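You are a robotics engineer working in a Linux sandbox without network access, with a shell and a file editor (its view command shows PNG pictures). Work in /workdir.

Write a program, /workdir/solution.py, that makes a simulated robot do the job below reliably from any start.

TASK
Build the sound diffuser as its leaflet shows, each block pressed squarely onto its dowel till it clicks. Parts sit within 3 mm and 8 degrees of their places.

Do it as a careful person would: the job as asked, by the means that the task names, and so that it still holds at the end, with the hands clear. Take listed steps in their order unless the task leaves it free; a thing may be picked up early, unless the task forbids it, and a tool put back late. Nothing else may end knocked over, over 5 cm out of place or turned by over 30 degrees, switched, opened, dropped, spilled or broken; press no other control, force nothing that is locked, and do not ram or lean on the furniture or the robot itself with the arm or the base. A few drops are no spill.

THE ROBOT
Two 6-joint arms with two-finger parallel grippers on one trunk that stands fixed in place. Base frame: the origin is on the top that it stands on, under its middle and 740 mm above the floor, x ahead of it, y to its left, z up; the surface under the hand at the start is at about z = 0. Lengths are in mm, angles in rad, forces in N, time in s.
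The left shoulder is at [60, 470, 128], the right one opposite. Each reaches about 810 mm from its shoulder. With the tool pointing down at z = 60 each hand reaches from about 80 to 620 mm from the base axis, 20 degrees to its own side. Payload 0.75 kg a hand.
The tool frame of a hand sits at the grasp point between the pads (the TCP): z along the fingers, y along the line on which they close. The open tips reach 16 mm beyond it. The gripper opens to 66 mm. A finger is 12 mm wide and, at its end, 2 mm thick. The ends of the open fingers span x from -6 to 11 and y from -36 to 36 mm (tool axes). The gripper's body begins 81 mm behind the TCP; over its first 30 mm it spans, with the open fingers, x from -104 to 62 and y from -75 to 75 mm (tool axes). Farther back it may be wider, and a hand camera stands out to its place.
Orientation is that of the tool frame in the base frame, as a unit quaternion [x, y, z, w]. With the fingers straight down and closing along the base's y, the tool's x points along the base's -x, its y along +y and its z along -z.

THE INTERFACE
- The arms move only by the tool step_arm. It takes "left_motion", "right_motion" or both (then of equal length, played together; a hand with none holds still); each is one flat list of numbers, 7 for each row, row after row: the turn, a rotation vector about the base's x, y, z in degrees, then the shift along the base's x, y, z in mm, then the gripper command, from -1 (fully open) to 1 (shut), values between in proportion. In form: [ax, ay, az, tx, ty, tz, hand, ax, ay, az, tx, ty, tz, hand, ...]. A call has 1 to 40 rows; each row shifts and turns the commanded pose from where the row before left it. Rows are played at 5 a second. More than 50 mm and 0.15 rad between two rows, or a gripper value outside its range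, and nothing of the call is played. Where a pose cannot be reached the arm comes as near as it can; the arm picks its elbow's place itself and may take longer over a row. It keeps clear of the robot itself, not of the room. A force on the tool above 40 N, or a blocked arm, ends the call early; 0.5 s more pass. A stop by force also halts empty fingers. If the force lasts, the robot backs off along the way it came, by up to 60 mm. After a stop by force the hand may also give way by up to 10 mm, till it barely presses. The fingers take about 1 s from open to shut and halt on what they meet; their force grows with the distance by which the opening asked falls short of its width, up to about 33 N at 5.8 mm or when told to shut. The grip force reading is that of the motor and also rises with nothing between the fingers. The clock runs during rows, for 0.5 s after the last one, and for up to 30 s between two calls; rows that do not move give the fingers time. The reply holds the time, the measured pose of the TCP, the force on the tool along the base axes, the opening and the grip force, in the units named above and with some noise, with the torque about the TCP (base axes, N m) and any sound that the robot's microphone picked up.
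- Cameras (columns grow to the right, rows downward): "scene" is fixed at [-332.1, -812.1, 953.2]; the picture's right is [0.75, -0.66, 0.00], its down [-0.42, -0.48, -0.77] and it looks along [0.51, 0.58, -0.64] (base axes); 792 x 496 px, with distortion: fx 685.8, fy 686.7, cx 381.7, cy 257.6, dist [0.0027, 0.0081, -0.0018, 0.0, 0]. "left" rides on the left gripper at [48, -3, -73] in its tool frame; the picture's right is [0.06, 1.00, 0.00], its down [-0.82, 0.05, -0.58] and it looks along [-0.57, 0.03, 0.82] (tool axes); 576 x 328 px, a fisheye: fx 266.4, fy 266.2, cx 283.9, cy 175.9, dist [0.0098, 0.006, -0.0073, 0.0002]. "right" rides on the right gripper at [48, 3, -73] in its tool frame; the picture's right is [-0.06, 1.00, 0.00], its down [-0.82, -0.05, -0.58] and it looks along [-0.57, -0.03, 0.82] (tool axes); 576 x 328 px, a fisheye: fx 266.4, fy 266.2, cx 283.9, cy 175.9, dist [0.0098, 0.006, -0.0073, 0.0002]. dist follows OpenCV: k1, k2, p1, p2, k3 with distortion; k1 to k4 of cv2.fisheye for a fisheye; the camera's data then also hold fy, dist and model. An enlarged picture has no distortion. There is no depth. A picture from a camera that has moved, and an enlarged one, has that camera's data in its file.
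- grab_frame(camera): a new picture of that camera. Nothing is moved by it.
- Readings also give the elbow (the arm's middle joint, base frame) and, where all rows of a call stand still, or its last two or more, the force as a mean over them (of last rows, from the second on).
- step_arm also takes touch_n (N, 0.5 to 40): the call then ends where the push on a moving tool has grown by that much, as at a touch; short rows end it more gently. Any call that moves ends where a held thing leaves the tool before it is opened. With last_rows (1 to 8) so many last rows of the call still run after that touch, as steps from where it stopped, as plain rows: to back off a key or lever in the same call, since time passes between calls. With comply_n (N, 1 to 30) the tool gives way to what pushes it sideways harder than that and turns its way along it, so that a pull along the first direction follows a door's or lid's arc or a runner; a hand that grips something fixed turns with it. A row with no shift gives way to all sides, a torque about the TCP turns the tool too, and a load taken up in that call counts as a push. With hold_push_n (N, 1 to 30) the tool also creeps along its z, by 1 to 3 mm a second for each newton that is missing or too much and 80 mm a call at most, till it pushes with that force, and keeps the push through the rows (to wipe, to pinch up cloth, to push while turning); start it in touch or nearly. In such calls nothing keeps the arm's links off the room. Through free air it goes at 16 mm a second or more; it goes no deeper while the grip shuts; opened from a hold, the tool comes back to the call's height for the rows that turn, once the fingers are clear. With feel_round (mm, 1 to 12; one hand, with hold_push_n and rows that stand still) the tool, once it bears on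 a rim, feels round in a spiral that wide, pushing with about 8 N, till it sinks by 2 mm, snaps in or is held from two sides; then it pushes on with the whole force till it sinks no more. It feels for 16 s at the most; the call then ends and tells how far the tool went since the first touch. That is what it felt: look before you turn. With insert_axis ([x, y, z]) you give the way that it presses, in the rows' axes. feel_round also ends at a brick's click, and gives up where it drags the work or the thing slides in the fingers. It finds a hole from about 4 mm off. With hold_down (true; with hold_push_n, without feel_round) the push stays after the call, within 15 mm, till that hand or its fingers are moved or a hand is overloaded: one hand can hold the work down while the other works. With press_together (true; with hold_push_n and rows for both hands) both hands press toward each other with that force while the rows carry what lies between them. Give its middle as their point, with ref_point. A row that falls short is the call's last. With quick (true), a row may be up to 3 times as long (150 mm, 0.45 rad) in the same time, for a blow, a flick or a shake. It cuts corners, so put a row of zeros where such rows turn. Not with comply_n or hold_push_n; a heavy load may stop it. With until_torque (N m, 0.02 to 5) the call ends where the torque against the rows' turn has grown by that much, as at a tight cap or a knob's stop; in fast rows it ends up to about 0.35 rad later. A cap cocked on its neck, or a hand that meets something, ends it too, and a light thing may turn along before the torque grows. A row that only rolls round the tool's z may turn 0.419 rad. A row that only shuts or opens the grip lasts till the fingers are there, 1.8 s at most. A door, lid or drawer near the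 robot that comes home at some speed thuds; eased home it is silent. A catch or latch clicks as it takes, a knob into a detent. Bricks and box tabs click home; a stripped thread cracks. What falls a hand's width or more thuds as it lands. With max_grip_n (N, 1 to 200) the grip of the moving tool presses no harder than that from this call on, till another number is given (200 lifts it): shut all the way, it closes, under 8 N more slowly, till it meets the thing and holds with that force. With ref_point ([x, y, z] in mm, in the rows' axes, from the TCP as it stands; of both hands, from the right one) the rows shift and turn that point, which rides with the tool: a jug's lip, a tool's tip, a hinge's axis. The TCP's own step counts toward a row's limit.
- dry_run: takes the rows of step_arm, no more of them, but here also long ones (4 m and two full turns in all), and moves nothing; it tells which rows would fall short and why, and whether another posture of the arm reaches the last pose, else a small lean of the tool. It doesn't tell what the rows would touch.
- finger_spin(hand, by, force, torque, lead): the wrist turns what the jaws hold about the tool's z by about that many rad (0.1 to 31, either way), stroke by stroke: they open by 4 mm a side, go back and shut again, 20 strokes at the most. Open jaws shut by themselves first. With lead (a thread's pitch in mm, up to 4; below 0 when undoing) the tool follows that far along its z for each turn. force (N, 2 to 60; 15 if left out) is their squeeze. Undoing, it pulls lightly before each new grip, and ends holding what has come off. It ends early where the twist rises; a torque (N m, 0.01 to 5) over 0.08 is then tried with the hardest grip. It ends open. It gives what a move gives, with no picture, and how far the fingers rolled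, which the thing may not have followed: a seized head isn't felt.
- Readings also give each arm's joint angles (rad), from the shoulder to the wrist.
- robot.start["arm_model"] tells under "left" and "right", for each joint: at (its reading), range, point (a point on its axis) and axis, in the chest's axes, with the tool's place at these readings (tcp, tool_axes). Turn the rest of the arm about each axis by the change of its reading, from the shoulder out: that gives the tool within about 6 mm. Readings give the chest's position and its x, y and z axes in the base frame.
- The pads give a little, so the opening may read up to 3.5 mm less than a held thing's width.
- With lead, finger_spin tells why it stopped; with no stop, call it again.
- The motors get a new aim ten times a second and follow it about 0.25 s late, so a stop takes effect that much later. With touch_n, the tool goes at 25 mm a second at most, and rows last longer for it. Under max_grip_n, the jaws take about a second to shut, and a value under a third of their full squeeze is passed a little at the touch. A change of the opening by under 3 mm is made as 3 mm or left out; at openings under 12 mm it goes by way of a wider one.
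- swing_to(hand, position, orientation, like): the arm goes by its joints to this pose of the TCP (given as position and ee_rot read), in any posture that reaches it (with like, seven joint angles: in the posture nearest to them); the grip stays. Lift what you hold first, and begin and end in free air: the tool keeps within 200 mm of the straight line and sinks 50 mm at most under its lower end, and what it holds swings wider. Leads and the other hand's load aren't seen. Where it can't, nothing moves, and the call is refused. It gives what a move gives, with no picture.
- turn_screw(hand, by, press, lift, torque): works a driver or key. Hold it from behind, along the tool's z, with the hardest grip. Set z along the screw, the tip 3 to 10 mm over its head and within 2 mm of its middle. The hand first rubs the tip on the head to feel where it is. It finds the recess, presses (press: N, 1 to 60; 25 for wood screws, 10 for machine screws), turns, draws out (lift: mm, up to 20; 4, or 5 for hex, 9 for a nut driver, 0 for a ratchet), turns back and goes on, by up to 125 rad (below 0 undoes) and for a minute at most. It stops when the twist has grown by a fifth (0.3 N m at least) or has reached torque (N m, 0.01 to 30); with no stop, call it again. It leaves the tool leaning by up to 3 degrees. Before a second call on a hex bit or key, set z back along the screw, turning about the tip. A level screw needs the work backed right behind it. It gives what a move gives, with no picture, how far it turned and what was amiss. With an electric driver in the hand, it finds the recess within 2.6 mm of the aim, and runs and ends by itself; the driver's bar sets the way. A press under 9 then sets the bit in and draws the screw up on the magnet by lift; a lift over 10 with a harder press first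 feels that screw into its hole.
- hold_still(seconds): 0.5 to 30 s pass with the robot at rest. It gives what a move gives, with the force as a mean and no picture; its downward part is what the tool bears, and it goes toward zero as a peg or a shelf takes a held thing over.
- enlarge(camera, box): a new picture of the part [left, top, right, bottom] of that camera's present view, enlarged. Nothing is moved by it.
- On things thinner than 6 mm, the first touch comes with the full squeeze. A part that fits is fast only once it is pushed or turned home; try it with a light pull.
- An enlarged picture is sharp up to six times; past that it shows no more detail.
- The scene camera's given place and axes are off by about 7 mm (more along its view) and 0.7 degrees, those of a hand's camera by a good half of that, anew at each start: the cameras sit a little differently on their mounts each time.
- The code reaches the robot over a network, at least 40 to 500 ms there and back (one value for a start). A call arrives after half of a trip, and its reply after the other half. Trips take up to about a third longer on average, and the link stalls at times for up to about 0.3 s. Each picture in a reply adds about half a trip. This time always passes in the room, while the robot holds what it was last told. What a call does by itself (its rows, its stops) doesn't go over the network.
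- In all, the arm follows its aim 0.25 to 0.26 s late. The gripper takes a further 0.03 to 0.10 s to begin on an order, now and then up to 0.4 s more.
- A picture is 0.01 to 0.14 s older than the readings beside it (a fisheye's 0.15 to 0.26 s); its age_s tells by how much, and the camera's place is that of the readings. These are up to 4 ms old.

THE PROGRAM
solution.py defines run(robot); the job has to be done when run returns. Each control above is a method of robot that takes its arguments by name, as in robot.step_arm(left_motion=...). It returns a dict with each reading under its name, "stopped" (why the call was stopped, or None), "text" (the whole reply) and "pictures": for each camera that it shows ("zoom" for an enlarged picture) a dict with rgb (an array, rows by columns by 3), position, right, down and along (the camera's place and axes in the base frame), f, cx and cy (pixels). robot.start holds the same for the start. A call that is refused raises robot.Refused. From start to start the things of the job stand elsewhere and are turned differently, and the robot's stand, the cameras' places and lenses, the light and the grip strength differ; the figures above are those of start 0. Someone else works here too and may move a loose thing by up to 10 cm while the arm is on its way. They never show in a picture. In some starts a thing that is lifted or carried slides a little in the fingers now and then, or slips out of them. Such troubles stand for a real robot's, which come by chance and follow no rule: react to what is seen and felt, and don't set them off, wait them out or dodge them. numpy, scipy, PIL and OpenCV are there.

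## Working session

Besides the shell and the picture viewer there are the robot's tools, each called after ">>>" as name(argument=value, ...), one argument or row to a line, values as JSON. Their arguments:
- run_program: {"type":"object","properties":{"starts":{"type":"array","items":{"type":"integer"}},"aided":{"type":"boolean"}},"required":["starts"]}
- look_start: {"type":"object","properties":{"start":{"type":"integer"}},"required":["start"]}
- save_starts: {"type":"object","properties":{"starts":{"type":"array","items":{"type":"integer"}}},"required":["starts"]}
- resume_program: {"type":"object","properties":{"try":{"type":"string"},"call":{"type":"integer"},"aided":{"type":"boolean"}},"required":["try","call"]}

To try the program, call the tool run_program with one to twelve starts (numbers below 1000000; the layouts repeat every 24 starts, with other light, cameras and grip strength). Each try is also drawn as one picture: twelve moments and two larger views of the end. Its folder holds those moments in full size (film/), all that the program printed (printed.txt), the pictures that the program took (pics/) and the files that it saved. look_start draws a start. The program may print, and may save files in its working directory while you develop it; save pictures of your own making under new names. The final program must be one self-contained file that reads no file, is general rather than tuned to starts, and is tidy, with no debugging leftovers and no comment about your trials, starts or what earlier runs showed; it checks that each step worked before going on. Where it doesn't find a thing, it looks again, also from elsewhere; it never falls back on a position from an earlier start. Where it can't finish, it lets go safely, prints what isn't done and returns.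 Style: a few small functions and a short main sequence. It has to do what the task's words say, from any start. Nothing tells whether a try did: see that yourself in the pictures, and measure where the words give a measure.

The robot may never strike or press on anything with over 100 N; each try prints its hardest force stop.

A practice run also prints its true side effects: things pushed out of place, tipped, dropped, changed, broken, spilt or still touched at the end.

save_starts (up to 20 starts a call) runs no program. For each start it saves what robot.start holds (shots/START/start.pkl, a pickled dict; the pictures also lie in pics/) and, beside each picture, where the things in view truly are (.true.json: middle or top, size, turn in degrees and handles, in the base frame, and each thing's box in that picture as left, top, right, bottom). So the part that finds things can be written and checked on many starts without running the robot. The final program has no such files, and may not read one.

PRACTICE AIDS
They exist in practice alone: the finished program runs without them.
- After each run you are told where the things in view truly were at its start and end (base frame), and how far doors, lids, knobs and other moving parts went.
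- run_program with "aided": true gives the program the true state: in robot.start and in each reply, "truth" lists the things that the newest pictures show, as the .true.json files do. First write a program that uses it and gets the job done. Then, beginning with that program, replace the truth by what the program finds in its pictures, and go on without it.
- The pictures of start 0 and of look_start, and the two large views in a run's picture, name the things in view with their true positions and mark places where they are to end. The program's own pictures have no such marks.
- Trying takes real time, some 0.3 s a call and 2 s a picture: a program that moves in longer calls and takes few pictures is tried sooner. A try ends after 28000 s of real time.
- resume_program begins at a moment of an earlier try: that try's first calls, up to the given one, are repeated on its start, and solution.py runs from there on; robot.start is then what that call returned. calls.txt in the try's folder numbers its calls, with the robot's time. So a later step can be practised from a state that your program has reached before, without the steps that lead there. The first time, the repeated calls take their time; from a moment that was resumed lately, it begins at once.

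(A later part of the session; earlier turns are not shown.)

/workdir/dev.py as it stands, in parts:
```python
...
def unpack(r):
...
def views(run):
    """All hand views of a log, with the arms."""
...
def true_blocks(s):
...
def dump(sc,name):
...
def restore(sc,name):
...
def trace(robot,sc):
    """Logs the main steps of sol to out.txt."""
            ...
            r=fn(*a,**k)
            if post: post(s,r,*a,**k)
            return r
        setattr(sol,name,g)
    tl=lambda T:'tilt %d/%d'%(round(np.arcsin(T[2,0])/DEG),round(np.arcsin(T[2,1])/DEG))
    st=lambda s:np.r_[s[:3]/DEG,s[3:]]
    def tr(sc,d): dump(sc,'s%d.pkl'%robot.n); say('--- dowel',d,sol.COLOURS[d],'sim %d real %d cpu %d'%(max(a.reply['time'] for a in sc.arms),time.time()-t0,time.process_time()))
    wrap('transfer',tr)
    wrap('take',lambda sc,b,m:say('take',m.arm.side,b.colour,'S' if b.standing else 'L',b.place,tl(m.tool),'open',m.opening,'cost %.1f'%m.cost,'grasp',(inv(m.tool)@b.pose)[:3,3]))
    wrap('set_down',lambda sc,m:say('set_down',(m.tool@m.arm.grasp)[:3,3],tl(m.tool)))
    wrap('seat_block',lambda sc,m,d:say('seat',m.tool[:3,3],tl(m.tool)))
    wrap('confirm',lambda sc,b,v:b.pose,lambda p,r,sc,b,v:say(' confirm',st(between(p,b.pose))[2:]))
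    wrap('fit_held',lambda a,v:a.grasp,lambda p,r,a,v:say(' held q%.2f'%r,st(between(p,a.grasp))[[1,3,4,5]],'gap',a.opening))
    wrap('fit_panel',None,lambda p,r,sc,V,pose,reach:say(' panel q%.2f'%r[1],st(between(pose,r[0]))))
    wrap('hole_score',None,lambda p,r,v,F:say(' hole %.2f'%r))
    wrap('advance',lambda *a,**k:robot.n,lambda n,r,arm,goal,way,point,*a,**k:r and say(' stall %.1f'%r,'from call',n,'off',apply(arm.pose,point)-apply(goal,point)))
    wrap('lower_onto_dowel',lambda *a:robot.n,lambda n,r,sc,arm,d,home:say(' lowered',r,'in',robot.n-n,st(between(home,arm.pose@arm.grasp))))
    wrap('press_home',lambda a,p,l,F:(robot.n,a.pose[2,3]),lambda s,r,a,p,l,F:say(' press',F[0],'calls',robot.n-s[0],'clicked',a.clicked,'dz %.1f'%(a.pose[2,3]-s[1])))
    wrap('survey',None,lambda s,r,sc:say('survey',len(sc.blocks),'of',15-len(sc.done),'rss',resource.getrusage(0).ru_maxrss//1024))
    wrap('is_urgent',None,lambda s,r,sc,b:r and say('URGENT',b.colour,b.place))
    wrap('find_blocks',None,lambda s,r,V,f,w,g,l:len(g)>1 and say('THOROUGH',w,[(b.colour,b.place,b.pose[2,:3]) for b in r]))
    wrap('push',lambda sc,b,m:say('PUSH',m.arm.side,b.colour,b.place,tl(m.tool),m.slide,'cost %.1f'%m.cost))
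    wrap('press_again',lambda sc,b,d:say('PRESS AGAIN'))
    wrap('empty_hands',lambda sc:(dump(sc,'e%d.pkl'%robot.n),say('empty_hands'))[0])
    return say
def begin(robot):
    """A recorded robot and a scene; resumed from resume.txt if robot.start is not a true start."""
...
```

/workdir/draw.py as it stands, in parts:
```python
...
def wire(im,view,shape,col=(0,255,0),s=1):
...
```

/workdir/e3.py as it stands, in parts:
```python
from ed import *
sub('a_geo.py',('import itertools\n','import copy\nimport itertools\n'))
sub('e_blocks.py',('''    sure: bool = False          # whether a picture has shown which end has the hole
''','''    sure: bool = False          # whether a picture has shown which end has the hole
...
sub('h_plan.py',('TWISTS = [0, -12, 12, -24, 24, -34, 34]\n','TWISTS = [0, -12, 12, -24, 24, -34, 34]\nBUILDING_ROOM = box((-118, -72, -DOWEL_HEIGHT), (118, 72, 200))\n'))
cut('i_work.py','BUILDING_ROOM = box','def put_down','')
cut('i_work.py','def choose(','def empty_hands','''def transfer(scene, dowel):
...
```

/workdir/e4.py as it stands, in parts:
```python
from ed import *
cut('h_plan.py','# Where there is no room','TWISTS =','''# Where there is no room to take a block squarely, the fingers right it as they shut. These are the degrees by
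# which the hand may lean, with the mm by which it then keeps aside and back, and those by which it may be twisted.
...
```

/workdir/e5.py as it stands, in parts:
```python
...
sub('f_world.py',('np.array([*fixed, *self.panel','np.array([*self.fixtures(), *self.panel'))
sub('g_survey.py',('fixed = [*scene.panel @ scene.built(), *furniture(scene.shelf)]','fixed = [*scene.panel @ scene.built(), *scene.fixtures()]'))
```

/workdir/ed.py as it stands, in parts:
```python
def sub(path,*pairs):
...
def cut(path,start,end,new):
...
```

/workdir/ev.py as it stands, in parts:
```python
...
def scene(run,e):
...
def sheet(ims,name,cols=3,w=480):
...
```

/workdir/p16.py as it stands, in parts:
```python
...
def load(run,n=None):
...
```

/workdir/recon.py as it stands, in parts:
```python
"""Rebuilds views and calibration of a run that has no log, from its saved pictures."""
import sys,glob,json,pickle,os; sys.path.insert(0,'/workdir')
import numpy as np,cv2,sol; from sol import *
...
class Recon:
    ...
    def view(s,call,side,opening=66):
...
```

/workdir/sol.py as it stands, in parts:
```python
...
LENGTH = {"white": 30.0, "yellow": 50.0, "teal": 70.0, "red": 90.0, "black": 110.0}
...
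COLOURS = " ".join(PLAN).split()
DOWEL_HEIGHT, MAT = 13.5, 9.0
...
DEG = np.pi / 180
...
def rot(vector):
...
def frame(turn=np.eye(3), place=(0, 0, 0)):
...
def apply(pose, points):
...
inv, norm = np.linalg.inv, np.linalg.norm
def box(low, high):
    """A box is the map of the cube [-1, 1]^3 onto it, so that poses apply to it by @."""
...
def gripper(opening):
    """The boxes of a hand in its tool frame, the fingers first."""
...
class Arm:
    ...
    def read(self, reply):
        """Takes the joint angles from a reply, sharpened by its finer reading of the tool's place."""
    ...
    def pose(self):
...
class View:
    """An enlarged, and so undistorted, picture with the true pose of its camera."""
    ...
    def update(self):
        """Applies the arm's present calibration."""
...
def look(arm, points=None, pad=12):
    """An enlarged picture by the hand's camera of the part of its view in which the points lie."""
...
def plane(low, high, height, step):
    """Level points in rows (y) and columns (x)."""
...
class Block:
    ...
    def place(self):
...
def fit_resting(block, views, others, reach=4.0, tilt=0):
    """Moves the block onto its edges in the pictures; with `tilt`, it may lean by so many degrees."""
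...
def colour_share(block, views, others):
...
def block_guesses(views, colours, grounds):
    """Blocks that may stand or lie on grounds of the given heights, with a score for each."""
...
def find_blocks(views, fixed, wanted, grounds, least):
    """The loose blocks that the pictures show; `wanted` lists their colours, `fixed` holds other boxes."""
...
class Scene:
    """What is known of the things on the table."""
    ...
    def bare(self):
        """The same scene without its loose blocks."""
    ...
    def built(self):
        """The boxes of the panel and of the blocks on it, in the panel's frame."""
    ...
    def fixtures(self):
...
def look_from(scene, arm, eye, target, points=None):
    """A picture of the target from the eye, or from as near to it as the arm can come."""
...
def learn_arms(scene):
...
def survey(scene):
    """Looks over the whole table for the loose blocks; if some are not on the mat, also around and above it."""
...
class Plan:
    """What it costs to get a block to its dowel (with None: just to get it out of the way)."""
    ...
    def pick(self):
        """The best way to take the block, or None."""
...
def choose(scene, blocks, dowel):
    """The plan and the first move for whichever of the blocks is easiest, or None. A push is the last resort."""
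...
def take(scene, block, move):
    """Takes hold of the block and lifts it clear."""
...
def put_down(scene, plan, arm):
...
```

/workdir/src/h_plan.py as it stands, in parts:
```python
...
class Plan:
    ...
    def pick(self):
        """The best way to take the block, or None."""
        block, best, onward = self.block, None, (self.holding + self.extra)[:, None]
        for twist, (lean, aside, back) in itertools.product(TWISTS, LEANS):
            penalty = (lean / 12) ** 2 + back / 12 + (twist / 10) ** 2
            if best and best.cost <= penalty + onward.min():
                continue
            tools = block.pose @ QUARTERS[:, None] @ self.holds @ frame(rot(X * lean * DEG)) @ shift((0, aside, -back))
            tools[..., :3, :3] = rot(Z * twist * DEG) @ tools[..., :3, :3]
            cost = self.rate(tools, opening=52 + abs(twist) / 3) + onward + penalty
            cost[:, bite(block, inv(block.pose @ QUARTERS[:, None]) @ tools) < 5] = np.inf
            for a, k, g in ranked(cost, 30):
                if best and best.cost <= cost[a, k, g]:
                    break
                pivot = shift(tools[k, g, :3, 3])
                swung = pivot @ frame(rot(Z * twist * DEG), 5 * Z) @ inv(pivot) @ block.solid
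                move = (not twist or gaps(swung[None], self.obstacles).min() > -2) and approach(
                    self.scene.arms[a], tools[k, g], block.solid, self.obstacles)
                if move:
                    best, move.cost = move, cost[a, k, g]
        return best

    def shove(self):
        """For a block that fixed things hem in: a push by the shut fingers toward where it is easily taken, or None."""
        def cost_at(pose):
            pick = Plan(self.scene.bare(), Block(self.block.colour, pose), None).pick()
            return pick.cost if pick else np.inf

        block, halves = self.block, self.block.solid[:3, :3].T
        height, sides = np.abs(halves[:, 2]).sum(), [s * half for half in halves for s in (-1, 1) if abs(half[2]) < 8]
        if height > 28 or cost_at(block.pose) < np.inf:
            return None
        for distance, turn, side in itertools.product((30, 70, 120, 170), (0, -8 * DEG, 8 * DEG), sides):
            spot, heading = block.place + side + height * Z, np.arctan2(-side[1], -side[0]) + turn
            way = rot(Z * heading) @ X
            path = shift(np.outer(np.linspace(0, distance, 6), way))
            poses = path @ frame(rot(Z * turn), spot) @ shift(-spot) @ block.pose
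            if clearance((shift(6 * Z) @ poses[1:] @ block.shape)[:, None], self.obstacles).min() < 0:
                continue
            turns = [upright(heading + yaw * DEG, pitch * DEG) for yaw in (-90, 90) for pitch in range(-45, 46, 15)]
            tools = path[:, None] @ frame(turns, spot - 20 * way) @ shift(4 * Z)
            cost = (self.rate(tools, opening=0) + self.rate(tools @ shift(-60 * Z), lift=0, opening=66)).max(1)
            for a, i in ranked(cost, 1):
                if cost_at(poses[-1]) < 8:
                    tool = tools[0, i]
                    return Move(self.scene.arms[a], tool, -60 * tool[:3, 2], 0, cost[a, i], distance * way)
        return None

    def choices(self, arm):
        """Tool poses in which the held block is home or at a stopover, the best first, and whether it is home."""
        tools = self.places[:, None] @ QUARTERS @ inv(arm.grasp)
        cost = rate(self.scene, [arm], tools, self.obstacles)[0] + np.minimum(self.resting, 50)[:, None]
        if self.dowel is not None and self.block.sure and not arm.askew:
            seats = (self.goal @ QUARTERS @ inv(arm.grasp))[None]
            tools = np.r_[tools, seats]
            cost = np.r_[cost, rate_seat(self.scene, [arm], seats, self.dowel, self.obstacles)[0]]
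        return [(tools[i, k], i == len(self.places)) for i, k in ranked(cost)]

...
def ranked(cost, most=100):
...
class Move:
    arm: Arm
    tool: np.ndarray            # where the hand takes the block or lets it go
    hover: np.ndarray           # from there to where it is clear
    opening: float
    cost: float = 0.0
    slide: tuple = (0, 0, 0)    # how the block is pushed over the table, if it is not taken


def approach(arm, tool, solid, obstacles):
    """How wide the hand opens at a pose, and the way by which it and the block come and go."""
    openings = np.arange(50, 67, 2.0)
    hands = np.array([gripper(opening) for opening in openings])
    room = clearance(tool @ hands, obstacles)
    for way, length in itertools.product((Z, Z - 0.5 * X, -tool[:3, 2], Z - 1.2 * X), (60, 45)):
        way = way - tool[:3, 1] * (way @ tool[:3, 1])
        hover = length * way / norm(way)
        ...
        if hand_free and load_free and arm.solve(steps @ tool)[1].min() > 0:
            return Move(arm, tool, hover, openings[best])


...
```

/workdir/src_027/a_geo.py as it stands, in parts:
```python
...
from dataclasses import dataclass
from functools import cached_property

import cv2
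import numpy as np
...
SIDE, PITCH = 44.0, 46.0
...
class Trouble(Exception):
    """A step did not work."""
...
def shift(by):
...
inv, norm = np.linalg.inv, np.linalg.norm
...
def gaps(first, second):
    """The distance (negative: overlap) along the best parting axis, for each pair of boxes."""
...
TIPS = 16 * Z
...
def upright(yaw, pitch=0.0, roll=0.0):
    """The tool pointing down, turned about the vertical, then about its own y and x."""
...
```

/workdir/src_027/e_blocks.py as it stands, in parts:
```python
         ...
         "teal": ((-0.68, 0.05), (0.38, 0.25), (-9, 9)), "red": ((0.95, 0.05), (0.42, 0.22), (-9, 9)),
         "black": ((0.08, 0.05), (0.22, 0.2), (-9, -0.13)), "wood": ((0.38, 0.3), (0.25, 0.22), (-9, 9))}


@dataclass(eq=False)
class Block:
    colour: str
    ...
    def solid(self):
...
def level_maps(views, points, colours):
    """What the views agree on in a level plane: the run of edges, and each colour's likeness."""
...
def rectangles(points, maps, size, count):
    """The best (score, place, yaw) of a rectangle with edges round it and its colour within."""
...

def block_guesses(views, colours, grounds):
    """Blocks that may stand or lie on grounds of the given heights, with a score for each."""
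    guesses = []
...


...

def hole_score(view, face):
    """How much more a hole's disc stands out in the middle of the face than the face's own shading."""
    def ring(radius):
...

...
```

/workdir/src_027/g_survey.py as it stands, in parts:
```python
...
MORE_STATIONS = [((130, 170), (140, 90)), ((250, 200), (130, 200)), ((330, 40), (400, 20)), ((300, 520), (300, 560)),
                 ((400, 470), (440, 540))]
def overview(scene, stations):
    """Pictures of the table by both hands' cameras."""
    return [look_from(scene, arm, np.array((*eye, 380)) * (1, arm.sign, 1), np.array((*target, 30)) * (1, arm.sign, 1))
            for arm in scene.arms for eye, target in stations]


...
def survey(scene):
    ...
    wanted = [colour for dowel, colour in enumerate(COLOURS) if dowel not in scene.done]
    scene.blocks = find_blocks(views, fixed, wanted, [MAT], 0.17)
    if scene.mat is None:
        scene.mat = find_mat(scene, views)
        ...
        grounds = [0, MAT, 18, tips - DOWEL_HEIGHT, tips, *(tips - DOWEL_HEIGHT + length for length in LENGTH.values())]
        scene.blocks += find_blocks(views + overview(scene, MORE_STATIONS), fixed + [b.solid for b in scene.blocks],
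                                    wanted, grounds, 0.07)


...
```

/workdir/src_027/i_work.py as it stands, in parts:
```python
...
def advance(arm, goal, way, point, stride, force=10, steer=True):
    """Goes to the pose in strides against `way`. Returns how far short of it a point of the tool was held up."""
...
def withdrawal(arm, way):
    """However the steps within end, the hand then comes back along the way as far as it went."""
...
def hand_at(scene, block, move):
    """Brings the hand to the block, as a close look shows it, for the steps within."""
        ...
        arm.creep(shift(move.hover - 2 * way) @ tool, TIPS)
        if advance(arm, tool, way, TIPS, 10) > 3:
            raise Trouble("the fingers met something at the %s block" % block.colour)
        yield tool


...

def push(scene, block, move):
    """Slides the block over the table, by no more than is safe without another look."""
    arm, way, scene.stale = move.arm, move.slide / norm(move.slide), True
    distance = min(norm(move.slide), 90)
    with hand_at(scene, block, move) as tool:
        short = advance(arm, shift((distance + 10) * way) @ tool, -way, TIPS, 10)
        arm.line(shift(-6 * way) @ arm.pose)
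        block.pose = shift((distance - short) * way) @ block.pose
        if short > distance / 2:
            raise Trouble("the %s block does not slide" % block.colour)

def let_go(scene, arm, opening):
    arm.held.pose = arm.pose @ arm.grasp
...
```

View /tmp/o.png

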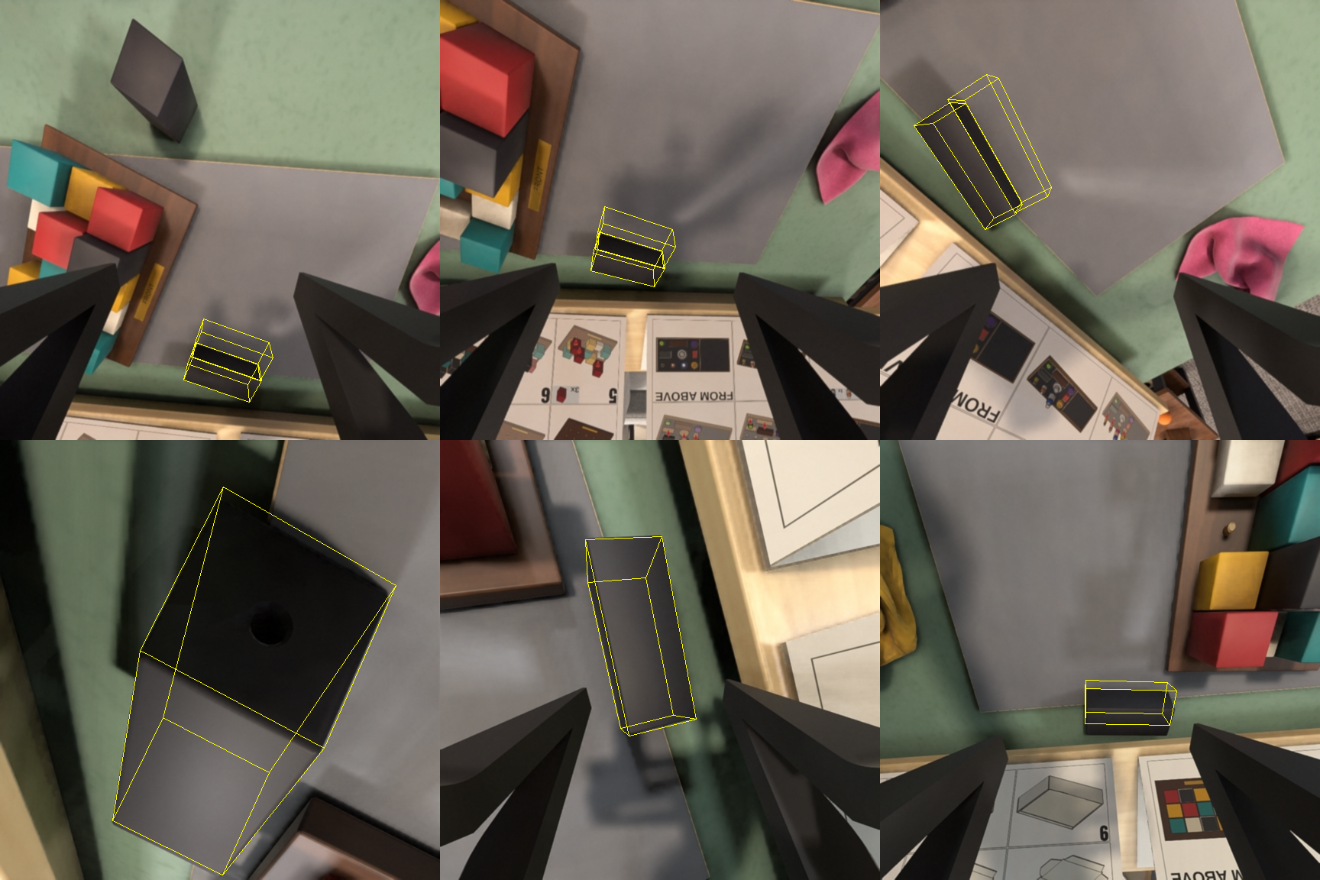

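```bash
cd /workdir; cat > solution.py <<'EOF'
import sys; sys.path.insert(0,'/workdir')
import sol,dev,traceback,copy,numpy as np
def run(robot):
    robot,sc=dev.begin(robot); say=dev.trace(robot,sc)
    try:
        sol.learn_arms(sc); sol.survey(sc); dev.dump(sc,'s%d.pkl'%robot.n)
        b=min((b for b in sc.blocks if b.colour=='black'),key=lambda b:b.place[1]); b.sure=True
        if b.pose[1,2]>0: b.pose=b.pose@sol.frame(sol.rot(sol.X*np.pi))
        say('shelf',sc.shelf[:3,3],sc.shelf[1,0],'mat',sc.mat[:3,3],'block',b.place,b.pose[:3,2])
        for o in [o for o in sc.blocks if o is not b and sol.norm(o.place-b.place)<115]:
            plan,m=sol.choose(sc,[o],None); sol.take(sc,o,m); sol.put_down(sc,plan,m.arm)
        dev.dump(sc,'s%d.pkl'%robot.n)
        m=sol.Plan(sc,b,2).pick(); say('tool',m.tool[:3,3],m.tool[:3,:3].T.round(2).tolist())
        creep=m.arm.creep
        def c(pose,point): creep(pose,point); sol.look(m.arm,sol.apply(b.pose,sol.CORNERS*70))
        m.arm.creep=c
        sol.take(sc,b,m)
    except Exception: say(traceback.format_exc())
EOF
```

```text
(no output)
```

>>> run_program(
  starts=[73,25,49],
  aided=true,
)

```text
start 73: the program ran to its end; ended at 231 s after 129 calls; force stops 0; side effects: dif block6 is still touched; picture: runs/029_start73/film.png
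truly, at the start (base frame, mm): diffuser panel middle [348.0, -138.0, 25.0], turned 176.0 degrees; red diffuser block middle [505.0, 224.0, 31.0], turned -27.0 degrees; yellow diffuser block middle [370.0, -409.0, 34.0], turned -75.0 degrees; black diffuser block middle [466.0, 326.0, 31.0], turned 119.0 degrees; white diffuser block middle [297.0, 144.0, 24.0], turned -94.0 degrees; teal diffuser block middle [398.0, -331.0, 31.0], turned 93.0 degrees; white diffuser block middle [378.0, 211.0, 24.0], turned -80.0 degrees; black diffuser block middle [510.0, -292.0, 31.0], turned 11.0 degrees; teal diffuser block middle [325.0, 304.0, 31.0], turned -119.0 degrees; red diffuser block middle [485.0, -372.0, 31.0], turned 90.0 degrees; yellow diffuser block middle [446.0, -442.0, 34.0], turned 179.0 degrees; teal diffuser block middle [315.0, -510.0, 29.0], turned -90.0 degrees; white diffuser block middle [223.0, 82.0, 24.0], turned -28.0 degrees; yellow diffuser block middle [315.0, -285.0, 34.0], turned -97.0 degrees; black diffuser block middle [481.0, 112.0, 31.0], turned 47.0 degrees; red diffuser block middle [455.0, 26.0, 31.0], turned -26.0 degrees
truly, at the end (base frame, mm): diffuser panel middle [348.0, -138.0, 25.0], turned 176.0 degrees; red diffuser block middle [505.0, 224.0, 31.0], turned -28.0 degrees; yellow diffuser block middle [370.0, -409.0, 34.0], turned -75.0 degrees; black diffuser block middle [466.0, 326.0, 31.0], turned 122.0 degrees; white diffuser block middle [297.0, 144.0, 24.0], turned -94.0 degrees; teal diffuser block middle [398.0, -331.0, 31.0], turned 98.0 degrees; white diffuser block middle [378.0, 211.0, 24.0], turned -80.0 degrees; black diffuser block middle [502.0, -292.0, 82.0], turned 131.0 degrees; teal diffuser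 block middle [325.0, 304.0, 31.0], turned -124.0 degrees; red diffuser block middle [278.0, -375.0, 54.0], turned 119.0 degrees; yellow diffuser block middle [446.0, -442.0, 34.0], turned 179.0 degrees; teal diffuser block middle [315.0, -510.0, 29.0], turned -90.0 degrees; white diffuser block middle [223.0, 82.0, 24.0], turned -28.0 degrees; yellow diffuser block middle [315.0, -285.0, 34.0], turned -97.0 degrees; black diffuser block middle [481.0, 112.0, 31.0], turned 52.0 degrees; red diffuser block middle [455.0, 26.0, 31.0], turned -28.0 degrees

start 25: the program ran to its end; ended at 264 s after 131 calls; force stops 0; side effects: dif block6 is still touched; picture: runs/029_start25/film.png
truly, at the start (base frame, mm): diffuser panel middle [348.0, -138.0, 25.0], turned 176.0 degrees; red diffuser block middle [505.0, 224.0, 31.0], turned -27.0 degrees; yellow diffuser block middle [370.0, -409.0, 34.0], turned -75.0 degrees; black diffuser block middle [466.0, 326.0, 31.0], turned 119.0 degrees; white diffuser block middle [297.0, 144.0, 24.0], turned -94.0 degrees; teal diffuser block middle [398.0, -330.0, 31.0], turned 93.0 degrees; white diffuser block middle [378.0, 211.0, 24.0], turned -80.0 degrees; black diffuser block middle [510.0, -292.0, 31.0], turned 11.0 degrees; teal diffuser block middle [325.0, 304.0, 31.0], turned -119.0 degrees; red diffuser block middle [485.0, -372.0, 31.0], turned 90.0 degrees; yellow diffuser block middle [446.0, -442.0, 34.0], turned 179.0 degrees; teal diffuser block middle [315.0, -510.0, 29.0], turned -90.0 degrees; white diffuser block middle [223.0, 82.0, 24.0], turned -28.0 degrees; yellow diffuser block middle [315.0, -285.0, 34.0], turned -97.0 degrees; black diffuser block middle [481.0,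 112.0, 31.0], turned 47.0 degrees; red diffuser block middle [455.0, 26.0, 31.0], turned -26.0 degrees
truly, at the end (base frame, mm): diffuser panel middle [348.0, -138.0, 25.0], turned 176.0 degrees; red diffuser block middle [505.0, 224.0, 31.0], turned -28.0 degrees; yellow diffuser block middle [370.0, -409.0, 34.0], turned -75.0 degrees; black diffuser block middle [466.0, 326.0, 31.0], turned 122.0 degrees; white diffuser block middle [297.0, 144.0, 24.0], turned -94.0 degrees; teal diffuser block middle [398.0, -330.0, 31.0], turned 98.0 degrees; white diffuser block middle [378.0, 211.0, 24.0], turned -80.0 degrees; black diffuser block middle [502.0, -289.0, 77.0], turned 119.0 degrees; teal diffuser block middle [325.0, 304.0, 31.0], turned -123.0 degrees; red diffuser block middle [167.0, -285.0, 45.0], turned 90.0 degrees; yellow diffuser block middle [396.0, -469.0, 34.0], turned 177.0 degrees; teal diffuser block middle [315.0, -510.0, 29.0], turned -90.0 degrees; white diffuser block middle [223.0, 82.0, 24.0], turned -28.0 degrees; yellow diffuser block middle [315.0, -285.0, 34.0], turned -97.0 degrees; black diffuser block middle [481.0, 112.0, 31.0], turned 52.0 degrees; red diffuser block middle [455.0, 26.0, 31.0], turned -27.0 degrees

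start 49: the program ran to its end; ended at 241 s after 131 calls; force stops 0; side effects: dif block6 is still touched; picture: runs/029_start49/film.png
truly, at the start (base frame, mm): diffuser panel middle [348.0, -138.0, 25.0], turned 176.0 degrees; red diffuser block middle [505.0, 224.0, 31.0], turned -27.0 degrees; yellow diffuser block middle [370.0, -409.0, 34.0], turned -75.0 degrees; black diffuser block middle [466.0, 326.0, 31.0], turned 119.0 degrees; white diffuser block middle [297.0, 144.0, 24.0], turned -94.0 degrees; teal diffuser block middle [398.0, -330.0, 31.0], turned 93.0 degrees; white diffuser block middle [378.0, 211.0, 24.0], turned -80.0 degrees; black diffuser block middle [510.0, -292.0, 31.0], turned 11.0 degrees; teal diffuser block middle [325.0, 304.0, 31.0], turned -119.0 degrees; red diffuser block middle [485.0, -372.0, 31.0], turned 90.0 degrees; yellow diffuser block middle [446.0, -442.0, 34.0], turned 179.0 degrees; teal diffuser block middle [315.0, -510.0, 29.0], turned -90.0 degrees; white diffuser block middle [223.0, 82.0, 24.0], turned -28.0 degrees; yellow diffuser block middle [315.0, -285.0, 34.0], turned -97.0 degrees; black diffuser block middle [481.0, 112.0, 31.0], turned 47.0 degrees; red diffuser block middle [455.0, 26.0, 31.0], turned -26.0 degrees
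truly, at the end (base frame, mm): diffuser panel middle [348.0, -138.0, 25.0], turned 176.0 degrees; red diffuser block middle [505.0, 224.0, 31.0], turned -28.0 degrees; yellow diffuser block middle [370.0, -409.0, 34.0], turned -75.0 degrees; black diffuser block middle [466.0, 326.0, 31.0], turned 122.0 degrees; white diffuser block middle [297.0, 144.0, 24.0], turned -94.0 degrees; teal diffuser block middle [398.0, -330.0, 31.0], turned 98.0 degrees; white diffuser block middle [378.0, 211.0, 24.0], turned -80.0 degrees; black diffuser block middle [499.0, -291.0, 88.0], turned 146.0 degrees; teal diffuser block middle [325.0, 304.0, 31.0], turned -124.0 degrees; red diffuser block middle [274.0, 20.0, 54.0], turned -151.0 degrees; yellow diffuser block middle [446.0, -442.0, 34.0], turned 179.0 degrees; teal diffuser block middle [315.0, -510.0, 29.0], turned -90.0 degrees; white diffuser block middle [223.0, 82.0, 24.0], turned -28.0 degrees; yellow diffuser block middle [315.0, -285.0, 34.0], turned -97.0 degrees; black diffuser block middle [481.0, 112.0, 31.0], turned 53.0 degrees; red diffuser block middle [455.0, 26.0, 31.0], turned -27.0 degrees
```

```bash
cd /workdir; for s in 73 25 49; do grep -A1 shelf runs/029_start$s/out.txt | head -1; tail -5 runs/029_start$s/out.txt; done; python3 st.py 029_start73 108 130 | grep -v enlarge
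cat > /tmp/a.py <<'EOF'
import sys; sys.path.insert(0,'/workdir')
from sol import *; import dev,draw,glob
ims=[]
for s in (73,25,49):
    run=f'029_start{s}'; sc,V=dev.views(run); f=sorted(glob.glob(f'runs/{run}/s[0-9]*.pkl'),key=lambda f:int(f.split('/s')[-1][:-4]))[-1]; dev.restore(sc,f)
    b=min((b for b in sc.blocks if b.colour=='black'),key=lambda b:b.place[1])
    for v in (V[-9],V[-4],V[-2]):
        v.update(); im=draw.img(v); draw.wire(im,v,b.solid); y=b.place[1]
        draw.wire(im,v,sc.shelf@box((0,y-40,0),(9,y+120,17)),(255,0,0))
        for F in (v.tool@gripper(v.opening))[:2]: draw.wire(im,v,F,(0,0,255))
        ims.append(cv2.resize(im,None,fx=420/max(im.shape),fy=420/max(im.shape),interpolation=cv2.INTER_AREA))
draw.sheet(ims,3,'/tmp/o.png')
EOF
python3 /tmp/a.py
```

```text
80 shelf [544.    4.7  85. ] 0.008726535498373935 mat [368.7 -76.8   4.5] block [ 515.  -290.2   30.3] [-0.1 -1.   0. ]
107  stall 11.7 from call 102 off [ 0.  -0.8 11.7]
109 tool [ 508.1 -338.2   46.3] [[-0.07, -0.86, -0.5], [-0.93, 0.24, -0.28], [0.36, 0.45, -0.82]]
109 take right black L [ 516.1 -290.4   30.3] tilt -30/-16 open 58.0 cost 5.6 grasp [-33.8   8.6  37.3]
112  confirm [-0.4 -0.7  1.7 -0.4]
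129  held q0.76 [10.5  2.6 -8.2  3.2] gap 43.6
80 shelf [542.   0.  85.] 0.0 mat [370.  -76.    4.5] block [ 515.6 -290.4   29.3] [-0.1 -1.   0. ]
109  stall 11.6 from call 103 off [ 0.4 -1.1 11.6]
111 tool [ 507.7 -337.6   45.3] [[-0.07, -0.86, -0.5], [-0.88, 0.29, -0.37], [0.46, 0.41, -0.78]]
111 take right black L [ 517.4 -290.2   29.5] tilt -30/-22 open 60.0 cost 7.2 grasp [-33.8  11.   36.4]
114  confirm [-0.  -0.4  2.1 -0.2]
131  held q0.80 [ 17.6   4.9 -12.8   7.4] gap 43.3
80 shelf [544.    4.7  85. ] 0.008726535498373935 mat [368.7 -76.8   4.5] block [ 515.5 -289.2   30.5] [-0.1 -1.   0. ]
109  stall 12.2 from call 103 off [-0.6 -0.5 12.2]
111 tool [ 509.3 -336.1   46.6] [[-0.08, -0.86, -0.5], [-0.93, 0.24, -0.28], [0.36, 0.44, -0.82]]
111 take right black L [ 517.5 -288.4   30.4] tilt -30/-16 open 58.0 cost 5.7 grasp [-33.8   8.6  37.3]
114  confirm [-0.5 -1.8  1.3 -0.2]
131  held q0.73 [ 5.4  1.7 -8.5  0.4] gap 44.1
108 r 3 cmd [0. 0. 0.] tcp [ 282.7 -373.9   84.5] tilt [60.7  0.6] gap 66.0 F [-1 -2  1]  
109 r 7 cmd [-0.2 -2.6 70.3] tcp [ 281.3 -375.5  147.5] tilt [60.1  0.3] gap 66.0 F [-1 -1 -6]  
110 r 3 cmd [0. 0. 0.] tcp [ 281.5 -375.6  149.1] tilt [59.8  0.2] gap 58.0 F [-3 -2 -3]  
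111 r 25 cmd [209.   48.5 -53.9] tcp [ 493.7 -330.1  102.4] tilt [-30.3 -16.3] gap 58.0 F [2 2 4]  
113 r 2 cmd [-1.8 -2.5  8.3] tcp [ 492.1 -331.9  101.8] tilt [-30.  -16.1] gap 58.0 F [ 9  1 -3]  
115 r 2 cmd [  2.1  -0.8 -18.7] tcp [ 494.7 -332.3   93. ] tilt [-30.2 -15.7] gap 58.0 F [0 1 4]  
117 r 2 cmd [ 2.3 -1.2 -9.6] tcp [ 496.8 -335.4   82.9] tilt [-29.7 -15.8] gap 58.0 F [-2  0  3]  
119 r 2 cmd [ 3.   1.3 -9.5] tcp [ 499.6 -334.    73.3] tilt [-30.2 -15.9] gap 58.0 F [1 2 5]  
121 r 2 cmd [ 2.8 -0.9 -9.4] tcp [ 502.3 -334.1   63.2] tilt [-30.  -16.3] gap 58.0 F [-1 -1  3]  
123 r 2 cmd [ 5.2 -1.3 -7.1] tcp [ 503.1 -336.6   51.9] tilt [-29.8 -15.6] gap 58.0 F [-8  0  3]  
125 r 2 cmd [ 4.3  0.4 -5.8] tcp [ 506.6 -335.8   45.9] tilt [-30.  -15.8] gap 58.0 F [-8  0  1]  
127 r 3 cmd [0. 0. 0.] tcp [ 507.4 -336.1   46.8] tilt [-30.2 -15.9] gap 44.2 F [-8  0  1]  
128 r 6 cmd [-18.5   7.1  63.6] tcp [ 490.  -332.9  100.3] tilt [-30.3 -15.5] gap 43.6 F [ 2  0 -7]  
```

View /tmp/o.png

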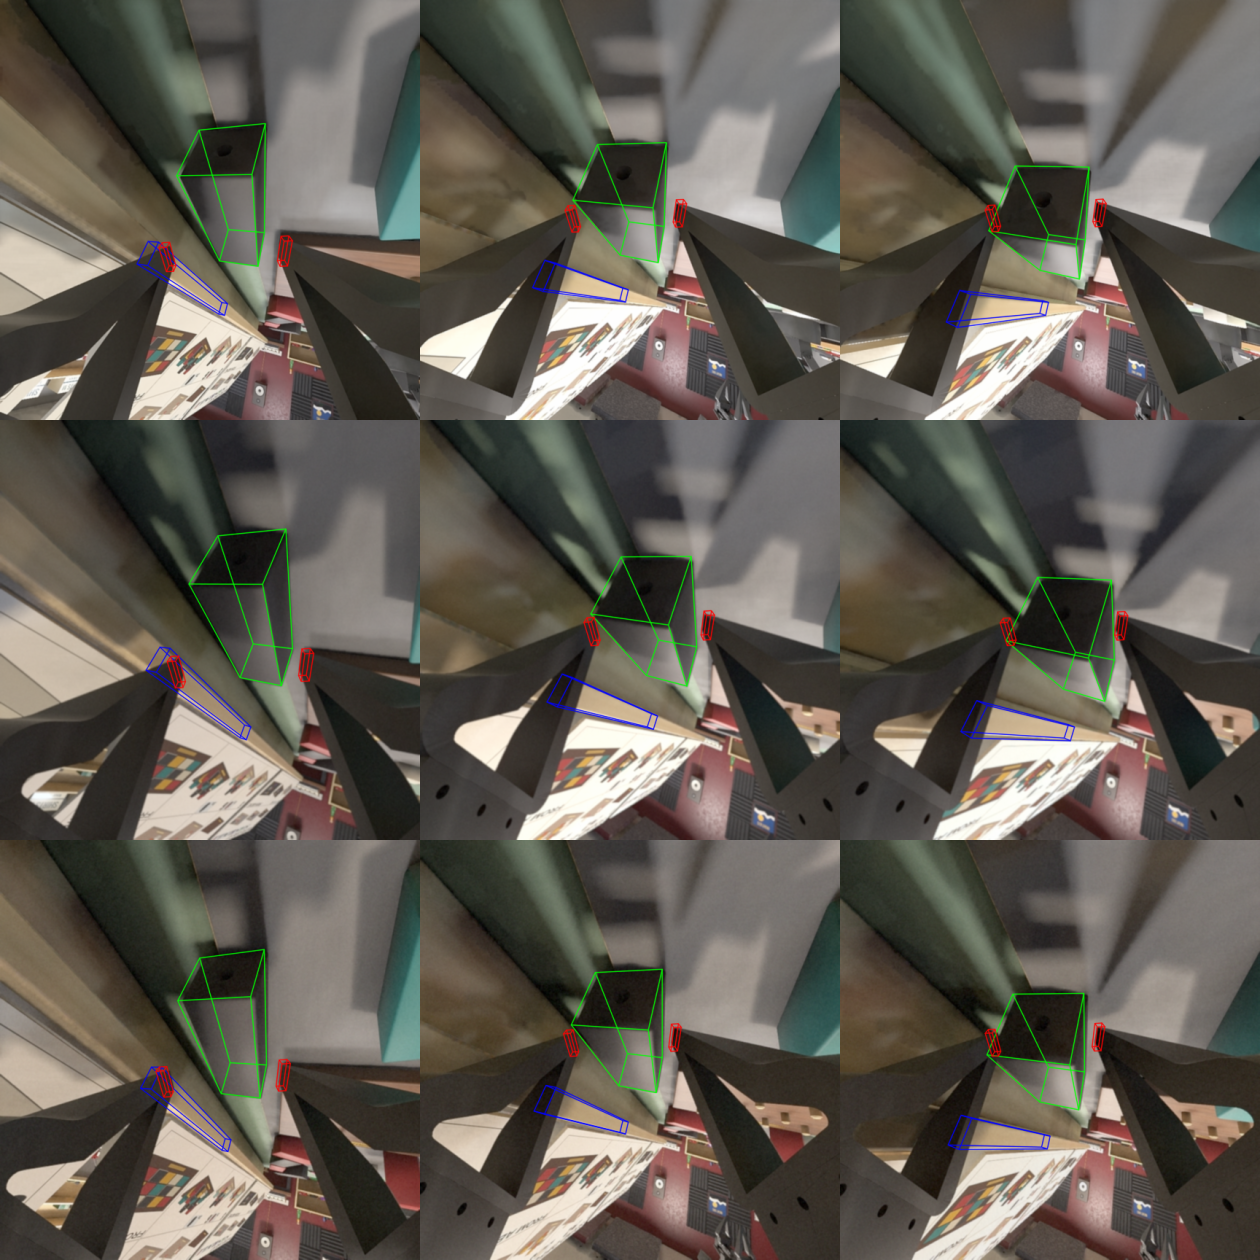

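```bash
cd /workdir
cat > m1.py <<'EOF'
"""merits of true and false detections in logged first surveys"""
import sys; sys.path.insert(0,'/workdir')
from sol import *; import dev,sol,glob,pickle
np.set_printoptions(suppress=True,linewidth=250,precision=2)
def first(run):
    n=min(int(f.split('/s')[-1][:-4]) for f in glob.glob(f'runs/{run}/s[0-9]*.pkl'))
    f=open(f'runs/{run}/log.pkl','rb'); L=[pickle.load(f) for _ in range(n+1)]
    R=type('R',(),{})(); R.start=dev.unpack(L[0][2]); sc=dev.restore(Scene(R),f'runs/{run}/s{n}.pkl'); arms={a.side:a for a in sc.arms}; V=[]
    for i,(nm,k,r) in enumerate(L[1:],1):
        if nm=='enlarge':
            if i>44: V.append(View(dev.unpack(r)['pictures']['zoom'],arms[k['camera']]))
        else:
            for h,a in arms.items():
                if h+'_motion' in k: a.read(r)
    return sc,V[-16:] if len(V)<24 else V[-26:-10]
if __name__=='__main__':
  for run in sys.argv[1:]:
    sc,V=first(run); T=dev.true_blocks(int(run.split('start')[1])); fixed=[*sc.panel@sc.built(),*sc.fixtures()]
    B=find_blocks(V,fixed,COLOURS+list(LENGTH),[MAT],0.17); t=[];f=[]
    for b in B:
        others=[*fixed,*(o.solid for o in B if o is not b)]; q=fit_resting(Block(b.colour,b.pose),V,others); c=colour_share(b,V,others)
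        (t if min(norm(x.place-b.place) for x in T if x.colour==b.colour)<16 else f).append((q*c*c,'%s %.2f=%.2f*%.2f'%(b.colour[0] if b.colour!='black' else 'k',q*c*c,q,c)))
    print(run,len(t),[s for _,s in sorted(t)[:3]],'FALSE',[s for _,s in f],flush=True)
EOF
python3 m1.py $(cd runs; ls -d 019_* | grep -v xx) > /tmp/u0.txt 2>&1 & python3 m1.py $(cd runs; ls -d 024_*) > /tmp/u1.txt 2>&1; wait; cat /tmp/u0.txt /tmp/u1.txt
cat > /tmp/a.py <<'EOF'
import sys; sys.path.insert(0,'/workdir')
from recon import *; import dev
r=Recon('027_start70'); sc=dev.restore(r.sc,'runs/027_start70/s1.pkl'); C=r.calls[-16:]; V=[r.view(c,'r' if k<8 else 'l') for k,c in enumerate(C)]
fixed=[*sc.panel@sc.built(),*sc.fixtures()]
for b in sc.blocks+[Block('black',frame(rot(Z*61*DEG),(170,38,55)))]:
    others=[*fixed,*(o.solid for o in sc.blocks if o is not b)]; q=fit_resting(b,V,others); c=colour_share(b,V,others); print(b.place,'%.2f=%.2f*%.2f'%(q*c*c,q,c))
for s,b in block_guesses(V,['black'],[0,MAT])[:10]: print('%.2f'%s,b.place,b.standing)
EOF
python3 /tmp/a.py
```

```text
019_start24 15 ['w 0.39=0.47*0.91', 'w 0.41=0.53*0.88', 'k 0.44=0.49*0.94'] FALSE []
019_start35 15 ['w 0.37=0.51*0.86', 'w 0.38=0.45*0.92', 'w 0.39=0.45*0.92'] FALSE []
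019_start36 15 ['w 0.30=0.37*0.90', 'w 0.31=0.35*0.94', 'w 0.37=0.42*0.93'] FALSE []
019_start37 15 ['w 0.44=0.51*0.93', 'w 0.47=0.56*0.91', 'k 0.53=0.55*0.98'] FALSE []
019_start39 15 ['w 0.21=0.29*0.86', 'w 0.31=0.35*0.95', 't 0.32=0.34*0.97'] FALSE []
019_start43 15 ['k 0.48=0.52*0.96', 'w 0.50=0.59*0.92', 'w 0.51=0.61*0.92'] FALSE []
019_start44 15 ['k 0.41=0.46*0.95', 'w 0.41=0.50*0.90', 'w 0.44=0.49*0.95'] FALSE []
019_start46 15 ['w 0.44=0.52*0.92', 'w 0.47=0.53*0.95', 'k 0.49=0.53*0.96'] FALSE []
019_start49 15 ['w 0.48=0.58*0.90', 'w 0.48=0.55*0.93', 't 0.49=0.51*0.98'] FALSE ['k 0.12=0.21*0.76']
019_start54 15 ['w 0.48=0.54*0.94', 'w 0.50=0.54*0.96', 'w 0.50=0.62*0.90'] FALSE []
024_start38 15 ['w 0.40=0.44*0.95', 'w 0.43=0.54*0.89', 'w 0.43=0.51*0.93'] FALSE ['k 0.22=0.30*0.86']
024_start40 15 ['w 0.38=0.44*0.93', 'w 0.43=0.49*0.94', 'w 0.43=0.55*0.88'] FALSE []
024_start41 15 ['w 0.49=0.57*0.93', 'w 0.49=0.57*0.93', 'w 0.54=0.67*0.90'] FALSE []
024_start42 15 ['w 0.46=0.58*0.89', 'w 0.48=0.60*0.89', 'w 0.48=0.56*0.92'] FALSE []
024_start47 15 ['w 0.32=0.39*0.90', 'w 0.32=0.45*0.85', 'w 0.33=0.37*0.95'] FALSE []
024_start50 15 ['k 0.36=0.62*0.76', 'k 0.37=0.54*0.83', 'w 0.42=0.59*0.84'] FALSE []
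024_start51 15 ['w 0.38=0.44*0.93', 'w 0.40=0.59*0.83', 'w 0.45=0.54*0.91'] FALSE []
024_start55 15 ['w 0.41=0.47*0.93', 'w 0.43=0.56*0.88', 'w 0.45=0.52*0.93'] FALSE ['k 0.18=0.29*0.80']
024_start56 15 ['w 0.49=0.59*0.91', 'w 0.50=0.59*0.92', 'k 0.51=0.57*0.94'] FALSE ['k 0.27=0.36*0.87']
024_start60 15 ['w 0.39=0.46*0.91', 'w 0.41=0.47*0.94', 'w 0.42=0.52*0.89'] FALSE []
[506.1 124.3  29.3] 0.65=0.68*0.98
[463.5 135.3  29.8] 0.14=0.23*0.77
[170.3  42.1  54.8] 0.43=0.48*0.95
0.41 [506. 124.  31.] False
0.33 [512. 124.  22.] False
0.31 [170.  42.  55.] True
0.19 [464. 136.  31.] False
0.18 [470. 134.  22.] False
0.17 [490. 128.  22.] False
0.17 [174.  40.  64.] True
0.15 [324. -14.  64.] True
0.12 [328. -10.  55.] True
0.09 [482.  96.  22.] False
```

```bash
cd /workdir; python3 - <<'EOF'
import sys; sys.path.insert(0,'/workdir')
from ed import *
cut('e_blocks.py','def block_guesses','def hole_score','''def block_guesses(views, colours, grounds, least):
    """Blocks that may stand or lie on grounds of the given heights, the likeliest first."""
    guesses = []
    for ground, height in itertools.product(grounds, {SIDE, *(LENGTH[colour] for colour in colours)}):
        points = plane((0, -680), (600, 680), ground + height - 1, 2.0)
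        these = [colour for colour in sorted(set(colours)) if height in (SIDE, LENGTH[colour])]
        maps = level_maps(views, points, these)
        for i, colour in enumerate(these):
            size = (LENGTH[colour] if height == SIDE else SIDE, SIDE)
            for score, place, yaw in rectangles(points, maps[[0, 1, 2 + i]], size, 8):
                turn = rot(Z * yaw) @ rot(Y * np.pi / 2 * (height == SIDE))
                guesses.append((score, Block(colour, frame(turn, (*place[:2], ground + height / 2)))))
    return [block for score, block in sorted(guesses, key=lambda guess: -guess[0]) if score > least]


def collides(block, boxes):
    return len(boxes) and gaps(block.solid[None], np.array(boxes)).min() < -8


def find_blocks(views, fixed, wanted, guesses, lenient):
    """The guesses that the pictures bear out; `wanted` lists the blocks' colours, `fixed` holds other boxes."""
    def rate(block, **options):
        others = [*fixed, *(b.solid for b in found if b is not block)]
        return fit_resting(block, views, others, **options) * colour_share(block, views, others) ** 2

    def settle(block):
        merit, block.pose = max((rate(block), block.pose), (rate(block, tilt=16) / 1.15, block.pose), key=first)
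        return merit, block

    def possible(block):
        lacking = wanted.count(block.colour) > sum(b.colour == block.colour for b in found)
        return lacking and not collides(block, [*fixed, *(b.solid for b in found)])

    found, doubtful, first = [], [], itemgetter(0)
    while guesses := [block for block in guesses if possible(block)]:
        rivals = [b for b in guesses if b.colour == guesses[0].colour and collides(b, [guesses[0].solid])][:3]
        merit, block = max(((rate(b) * (1 + 0.1 * b.standing), b) for b in rivals), key=first)
        guesses = [b for b in guesses if b not in rivals]
        if merit > 0.1:
            (found if merit > PROOF[block.colour] else doubtful).append(block)
    for block in found:
        settle(block)
    for merit, block in sorted(map(settle, filter(possible, doubtful)), key=first, reverse=True):
        if possible(block) and (lenient or merit > PROOF[block.colour]):
            found.append(block)
    return found


''')
sub('e_blocks.py',("""(-9, 9))}

""","""(-9, 9))}
# How well a block has to fit the pictures to be beyond doubt. A shadow can pass for a black one.
PROOF = {"white": 0.2, "yellow": 0.2, "teal": 0.2, "red": 0.2, "black": 0.33}

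"""))
sub('a_geo.py',("from functools import cached_property\n","from functools import cached_property\nfrom operator import itemgetter\n"))
sub('g_survey.py',("""    scene.blocks = find_blocks(views, fixed, wanted, [MAT], 0.17)
""","""    known = [Block(block.colour, block.pose) for block in scene.blocks or ()]
    scene.blocks = find_blocks(views, fixed, wanted, known + block_guesses(views, wanted, [MAT], 0.17), False)
"""),("""        scene.blocks += find_blocks(views + overview(scene, MORE_STATIONS), fixed + [b.solid for b in scene.blocks],
                                    wanted, grounds, 0.07)
""","""        views += overview(scene, MORE_STATIONS)
        guesses = known + block_guesses(views, wanted, grounds, 0.07)
        scene.blocks += find_blocks(views, fixed + [block.solid for block in scene.blocks], wanted, guesses, True)
"""),('''    """Pictures of the table by both hands' cameras."""
    return [look_from(scene, arm, np.array((*eye, 380)) * (1, arm.sign, 1), np.array((*target, 30)) * (1, arm.sign, 1))
''','''    """Pictures of the table by both hands' cameras, from other places after each further setback."""
    sway = rot(Z * 2.4 * scene.setbacks) @ X * 35 * (scene.setbacks > 1)
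    return [look_from(scene, arm, ((*eye, 380) + sway) * (1, arm.sign, 1), np.array((*target, 30)) * (1, arm.sign, 1))
'''))
cut('h_plan.py','    def shove(self):','    def choices','''    def shove(self):
        """For a lying block that fixed things hem in: a push at one end that swings the other end free, or None."""
        def cost_at(pose):
            pick = Plan(self.scene.bare(), Block(block.colour, pose), None).pick()
            return pick.cost if pick else np.inf

        block, moves = self.block, []
        if block.standing or cost_at(block.pose) < np.inf:
            return None
        for distance, end, side in itertools.product((25, 40, 55), (-1, 1), (-1, 1)):
            along = end * block.pose[:3, 2]
            way, pivot = side * np.cross(Z, along), shift(block.place - along * block.length / 5)
            turn = frame(rot(Z * side * np.arctan2(distance, 0.7 * block.length - 12)))
            pose = pivot @ turn @ inv(pivot) @ block.pose
            start = block.place + along * (block.length / 2 - 12) - way * (SIDE / 2 + 12) + 9 * Z
            heading = np.arctan2(way[1], way[0])
            turns = [upright(heading + yaw, pitch * DEG) for yaw in (0, np.pi) for pitch in range(-60, 61, 15)]
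            tools = frame(turns, np.linspace(start, start + (distance + 12) * way, 6)[:, None]) @ shift(-TIPS)
            cost = (self.rate(tools, opening=0) + self.rate(tools @ shift(-60 * Z), lift=0, opening=66)).max(1)
            for a, i in ranked(cost, 1):
                if gaps((shift(8 * Z) @ pose @ block.shape)[None], self.obstacles).min() > 0:
                    tool, total = tools[0, i], cost[a, i] + cost_at(pose)
                    moves.append(Move(self.scene.arms[a], tool, -60 * tool[:3, 2], 0, total, slide=distance * way))
        return min((move for move in moves if move.cost < np.inf), key=lambda move: move.cost, default=None)

''')
sub('h_plan.py',("""                if move:
                    best, move.cost = move, cost[a, k, g]
        return best
""","""                if move:
                    move.cost = cost[a, k, g] + max(5 - move.margin, 0) ** 2 / 4
                    best = best if best and best.cost <= move.cost else move
                    break
        return best
"""),("""    slide: tuple = (0, 0, 0)    # how the block is pushed over the table, if it is not taken
""","""    margin: float = 10.0        # by how much the fingers pass the block and all else
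    slide: tuple = (0, 0, 0)    # how far the block is pushed, if it is not taken
"""),("            return Move(arm, tool, hover, openings[best])","            return Move(arm, tool, hover, openings[best], margin=margin[best])"))
sub('i_work.py',("""        if advance(arm, tool, way, TIPS, 10) > 3:
""","""        if advance(arm, tool, way, TIPS, 10 if move.margin > 5 else 4) > 3:
"""))
cut('i_work.py','def push(','def let_go','''def push(scene, block, move):
    """Pushes the block round with the shut fingers; a new look has to tell where it gets to."""
    arm, way, scene.stale = move.arm, move.slide / norm(move.slide), True
    with hand_at(scene, block, move) as tool, withdrawal(arm, -way):
        if advance(arm, shift(move.slide + 12 * way) @ tool, -way, TIPS, 8) > norm(move.slide) / 2:
            raise Trouble("the %s block does not slide" % block.colour)


''')
EOF
./build.sh; sed -i "s/wrap('find_blocks',None,lambda s,r,V,f,w,g,l:len(g)>1 and/wrap('find_blocks',None,lambda s,r,V,f,w,g,l:l and/; s/'cost %.1f'%m.cost,'grasp'/'cost %.1f'%m.cost,'margin %.1f'%m.margin,'grasp'/" dev.py
cat > /tmp/a.py <<'EOF'
import sys; sys.path.insert(0,'/workdir')
from recon import *; import dev,time,p16
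r=Recon('027_start70'); sc=dev.restore(r.sc,'runs/027_start70/s1.pkl'); sc.blocks=[]; t=time.time(); r.survey(r.calls[-16]); print([(b.colour,b.place) for b in sc.blocks],time.time()-t)
r=Recon('027_start73'); sc=dev.restore(r.sc,'runs/027_start73/s1.pkl'); sc.blocks=[]; t=time.time(); r.survey(r.calls[-16]); print([(b.colour,b.place,b.pose[2,:3]) for b in sc.blocks],time.time()-t)
for sc,b in ((sc,sc.blocks[0]),(s2:=p16.load('025_start41',136),[b for b in s2.blocks if b.colour=='black'][-1])):
    t=time.time(); c=choose(sc,[b],None); m=c and c[1]; print(m and (m.arm.side,m.cost,m.slide,m.tool[:3,3],m.tool[:3,:3].T.round(2).tolist()),time.time()-t)
EOF
python3 /tmp/a.py
```

```text
[('black', array([506.7, 124.1,  29.3])), ('black', array([170.4,  42. ,  54.8]))] 6.2082531452178955
[('black', array([ 529.5, -290.9,   27.9]), array([-1. ,  0.3, -0. ]))] 5.96122932434082
None 5.731778144836426
('right', np.float64(9.626224084308507), array([24.8,  3.4, -0. ]), array([ 488. , -198. ,   48.3]), [[-0.7, -0.1, -0.71], [-0.14, 0.99, 0.0], [0.7, 0.1, -0.71]]) 6.252959489822388
```

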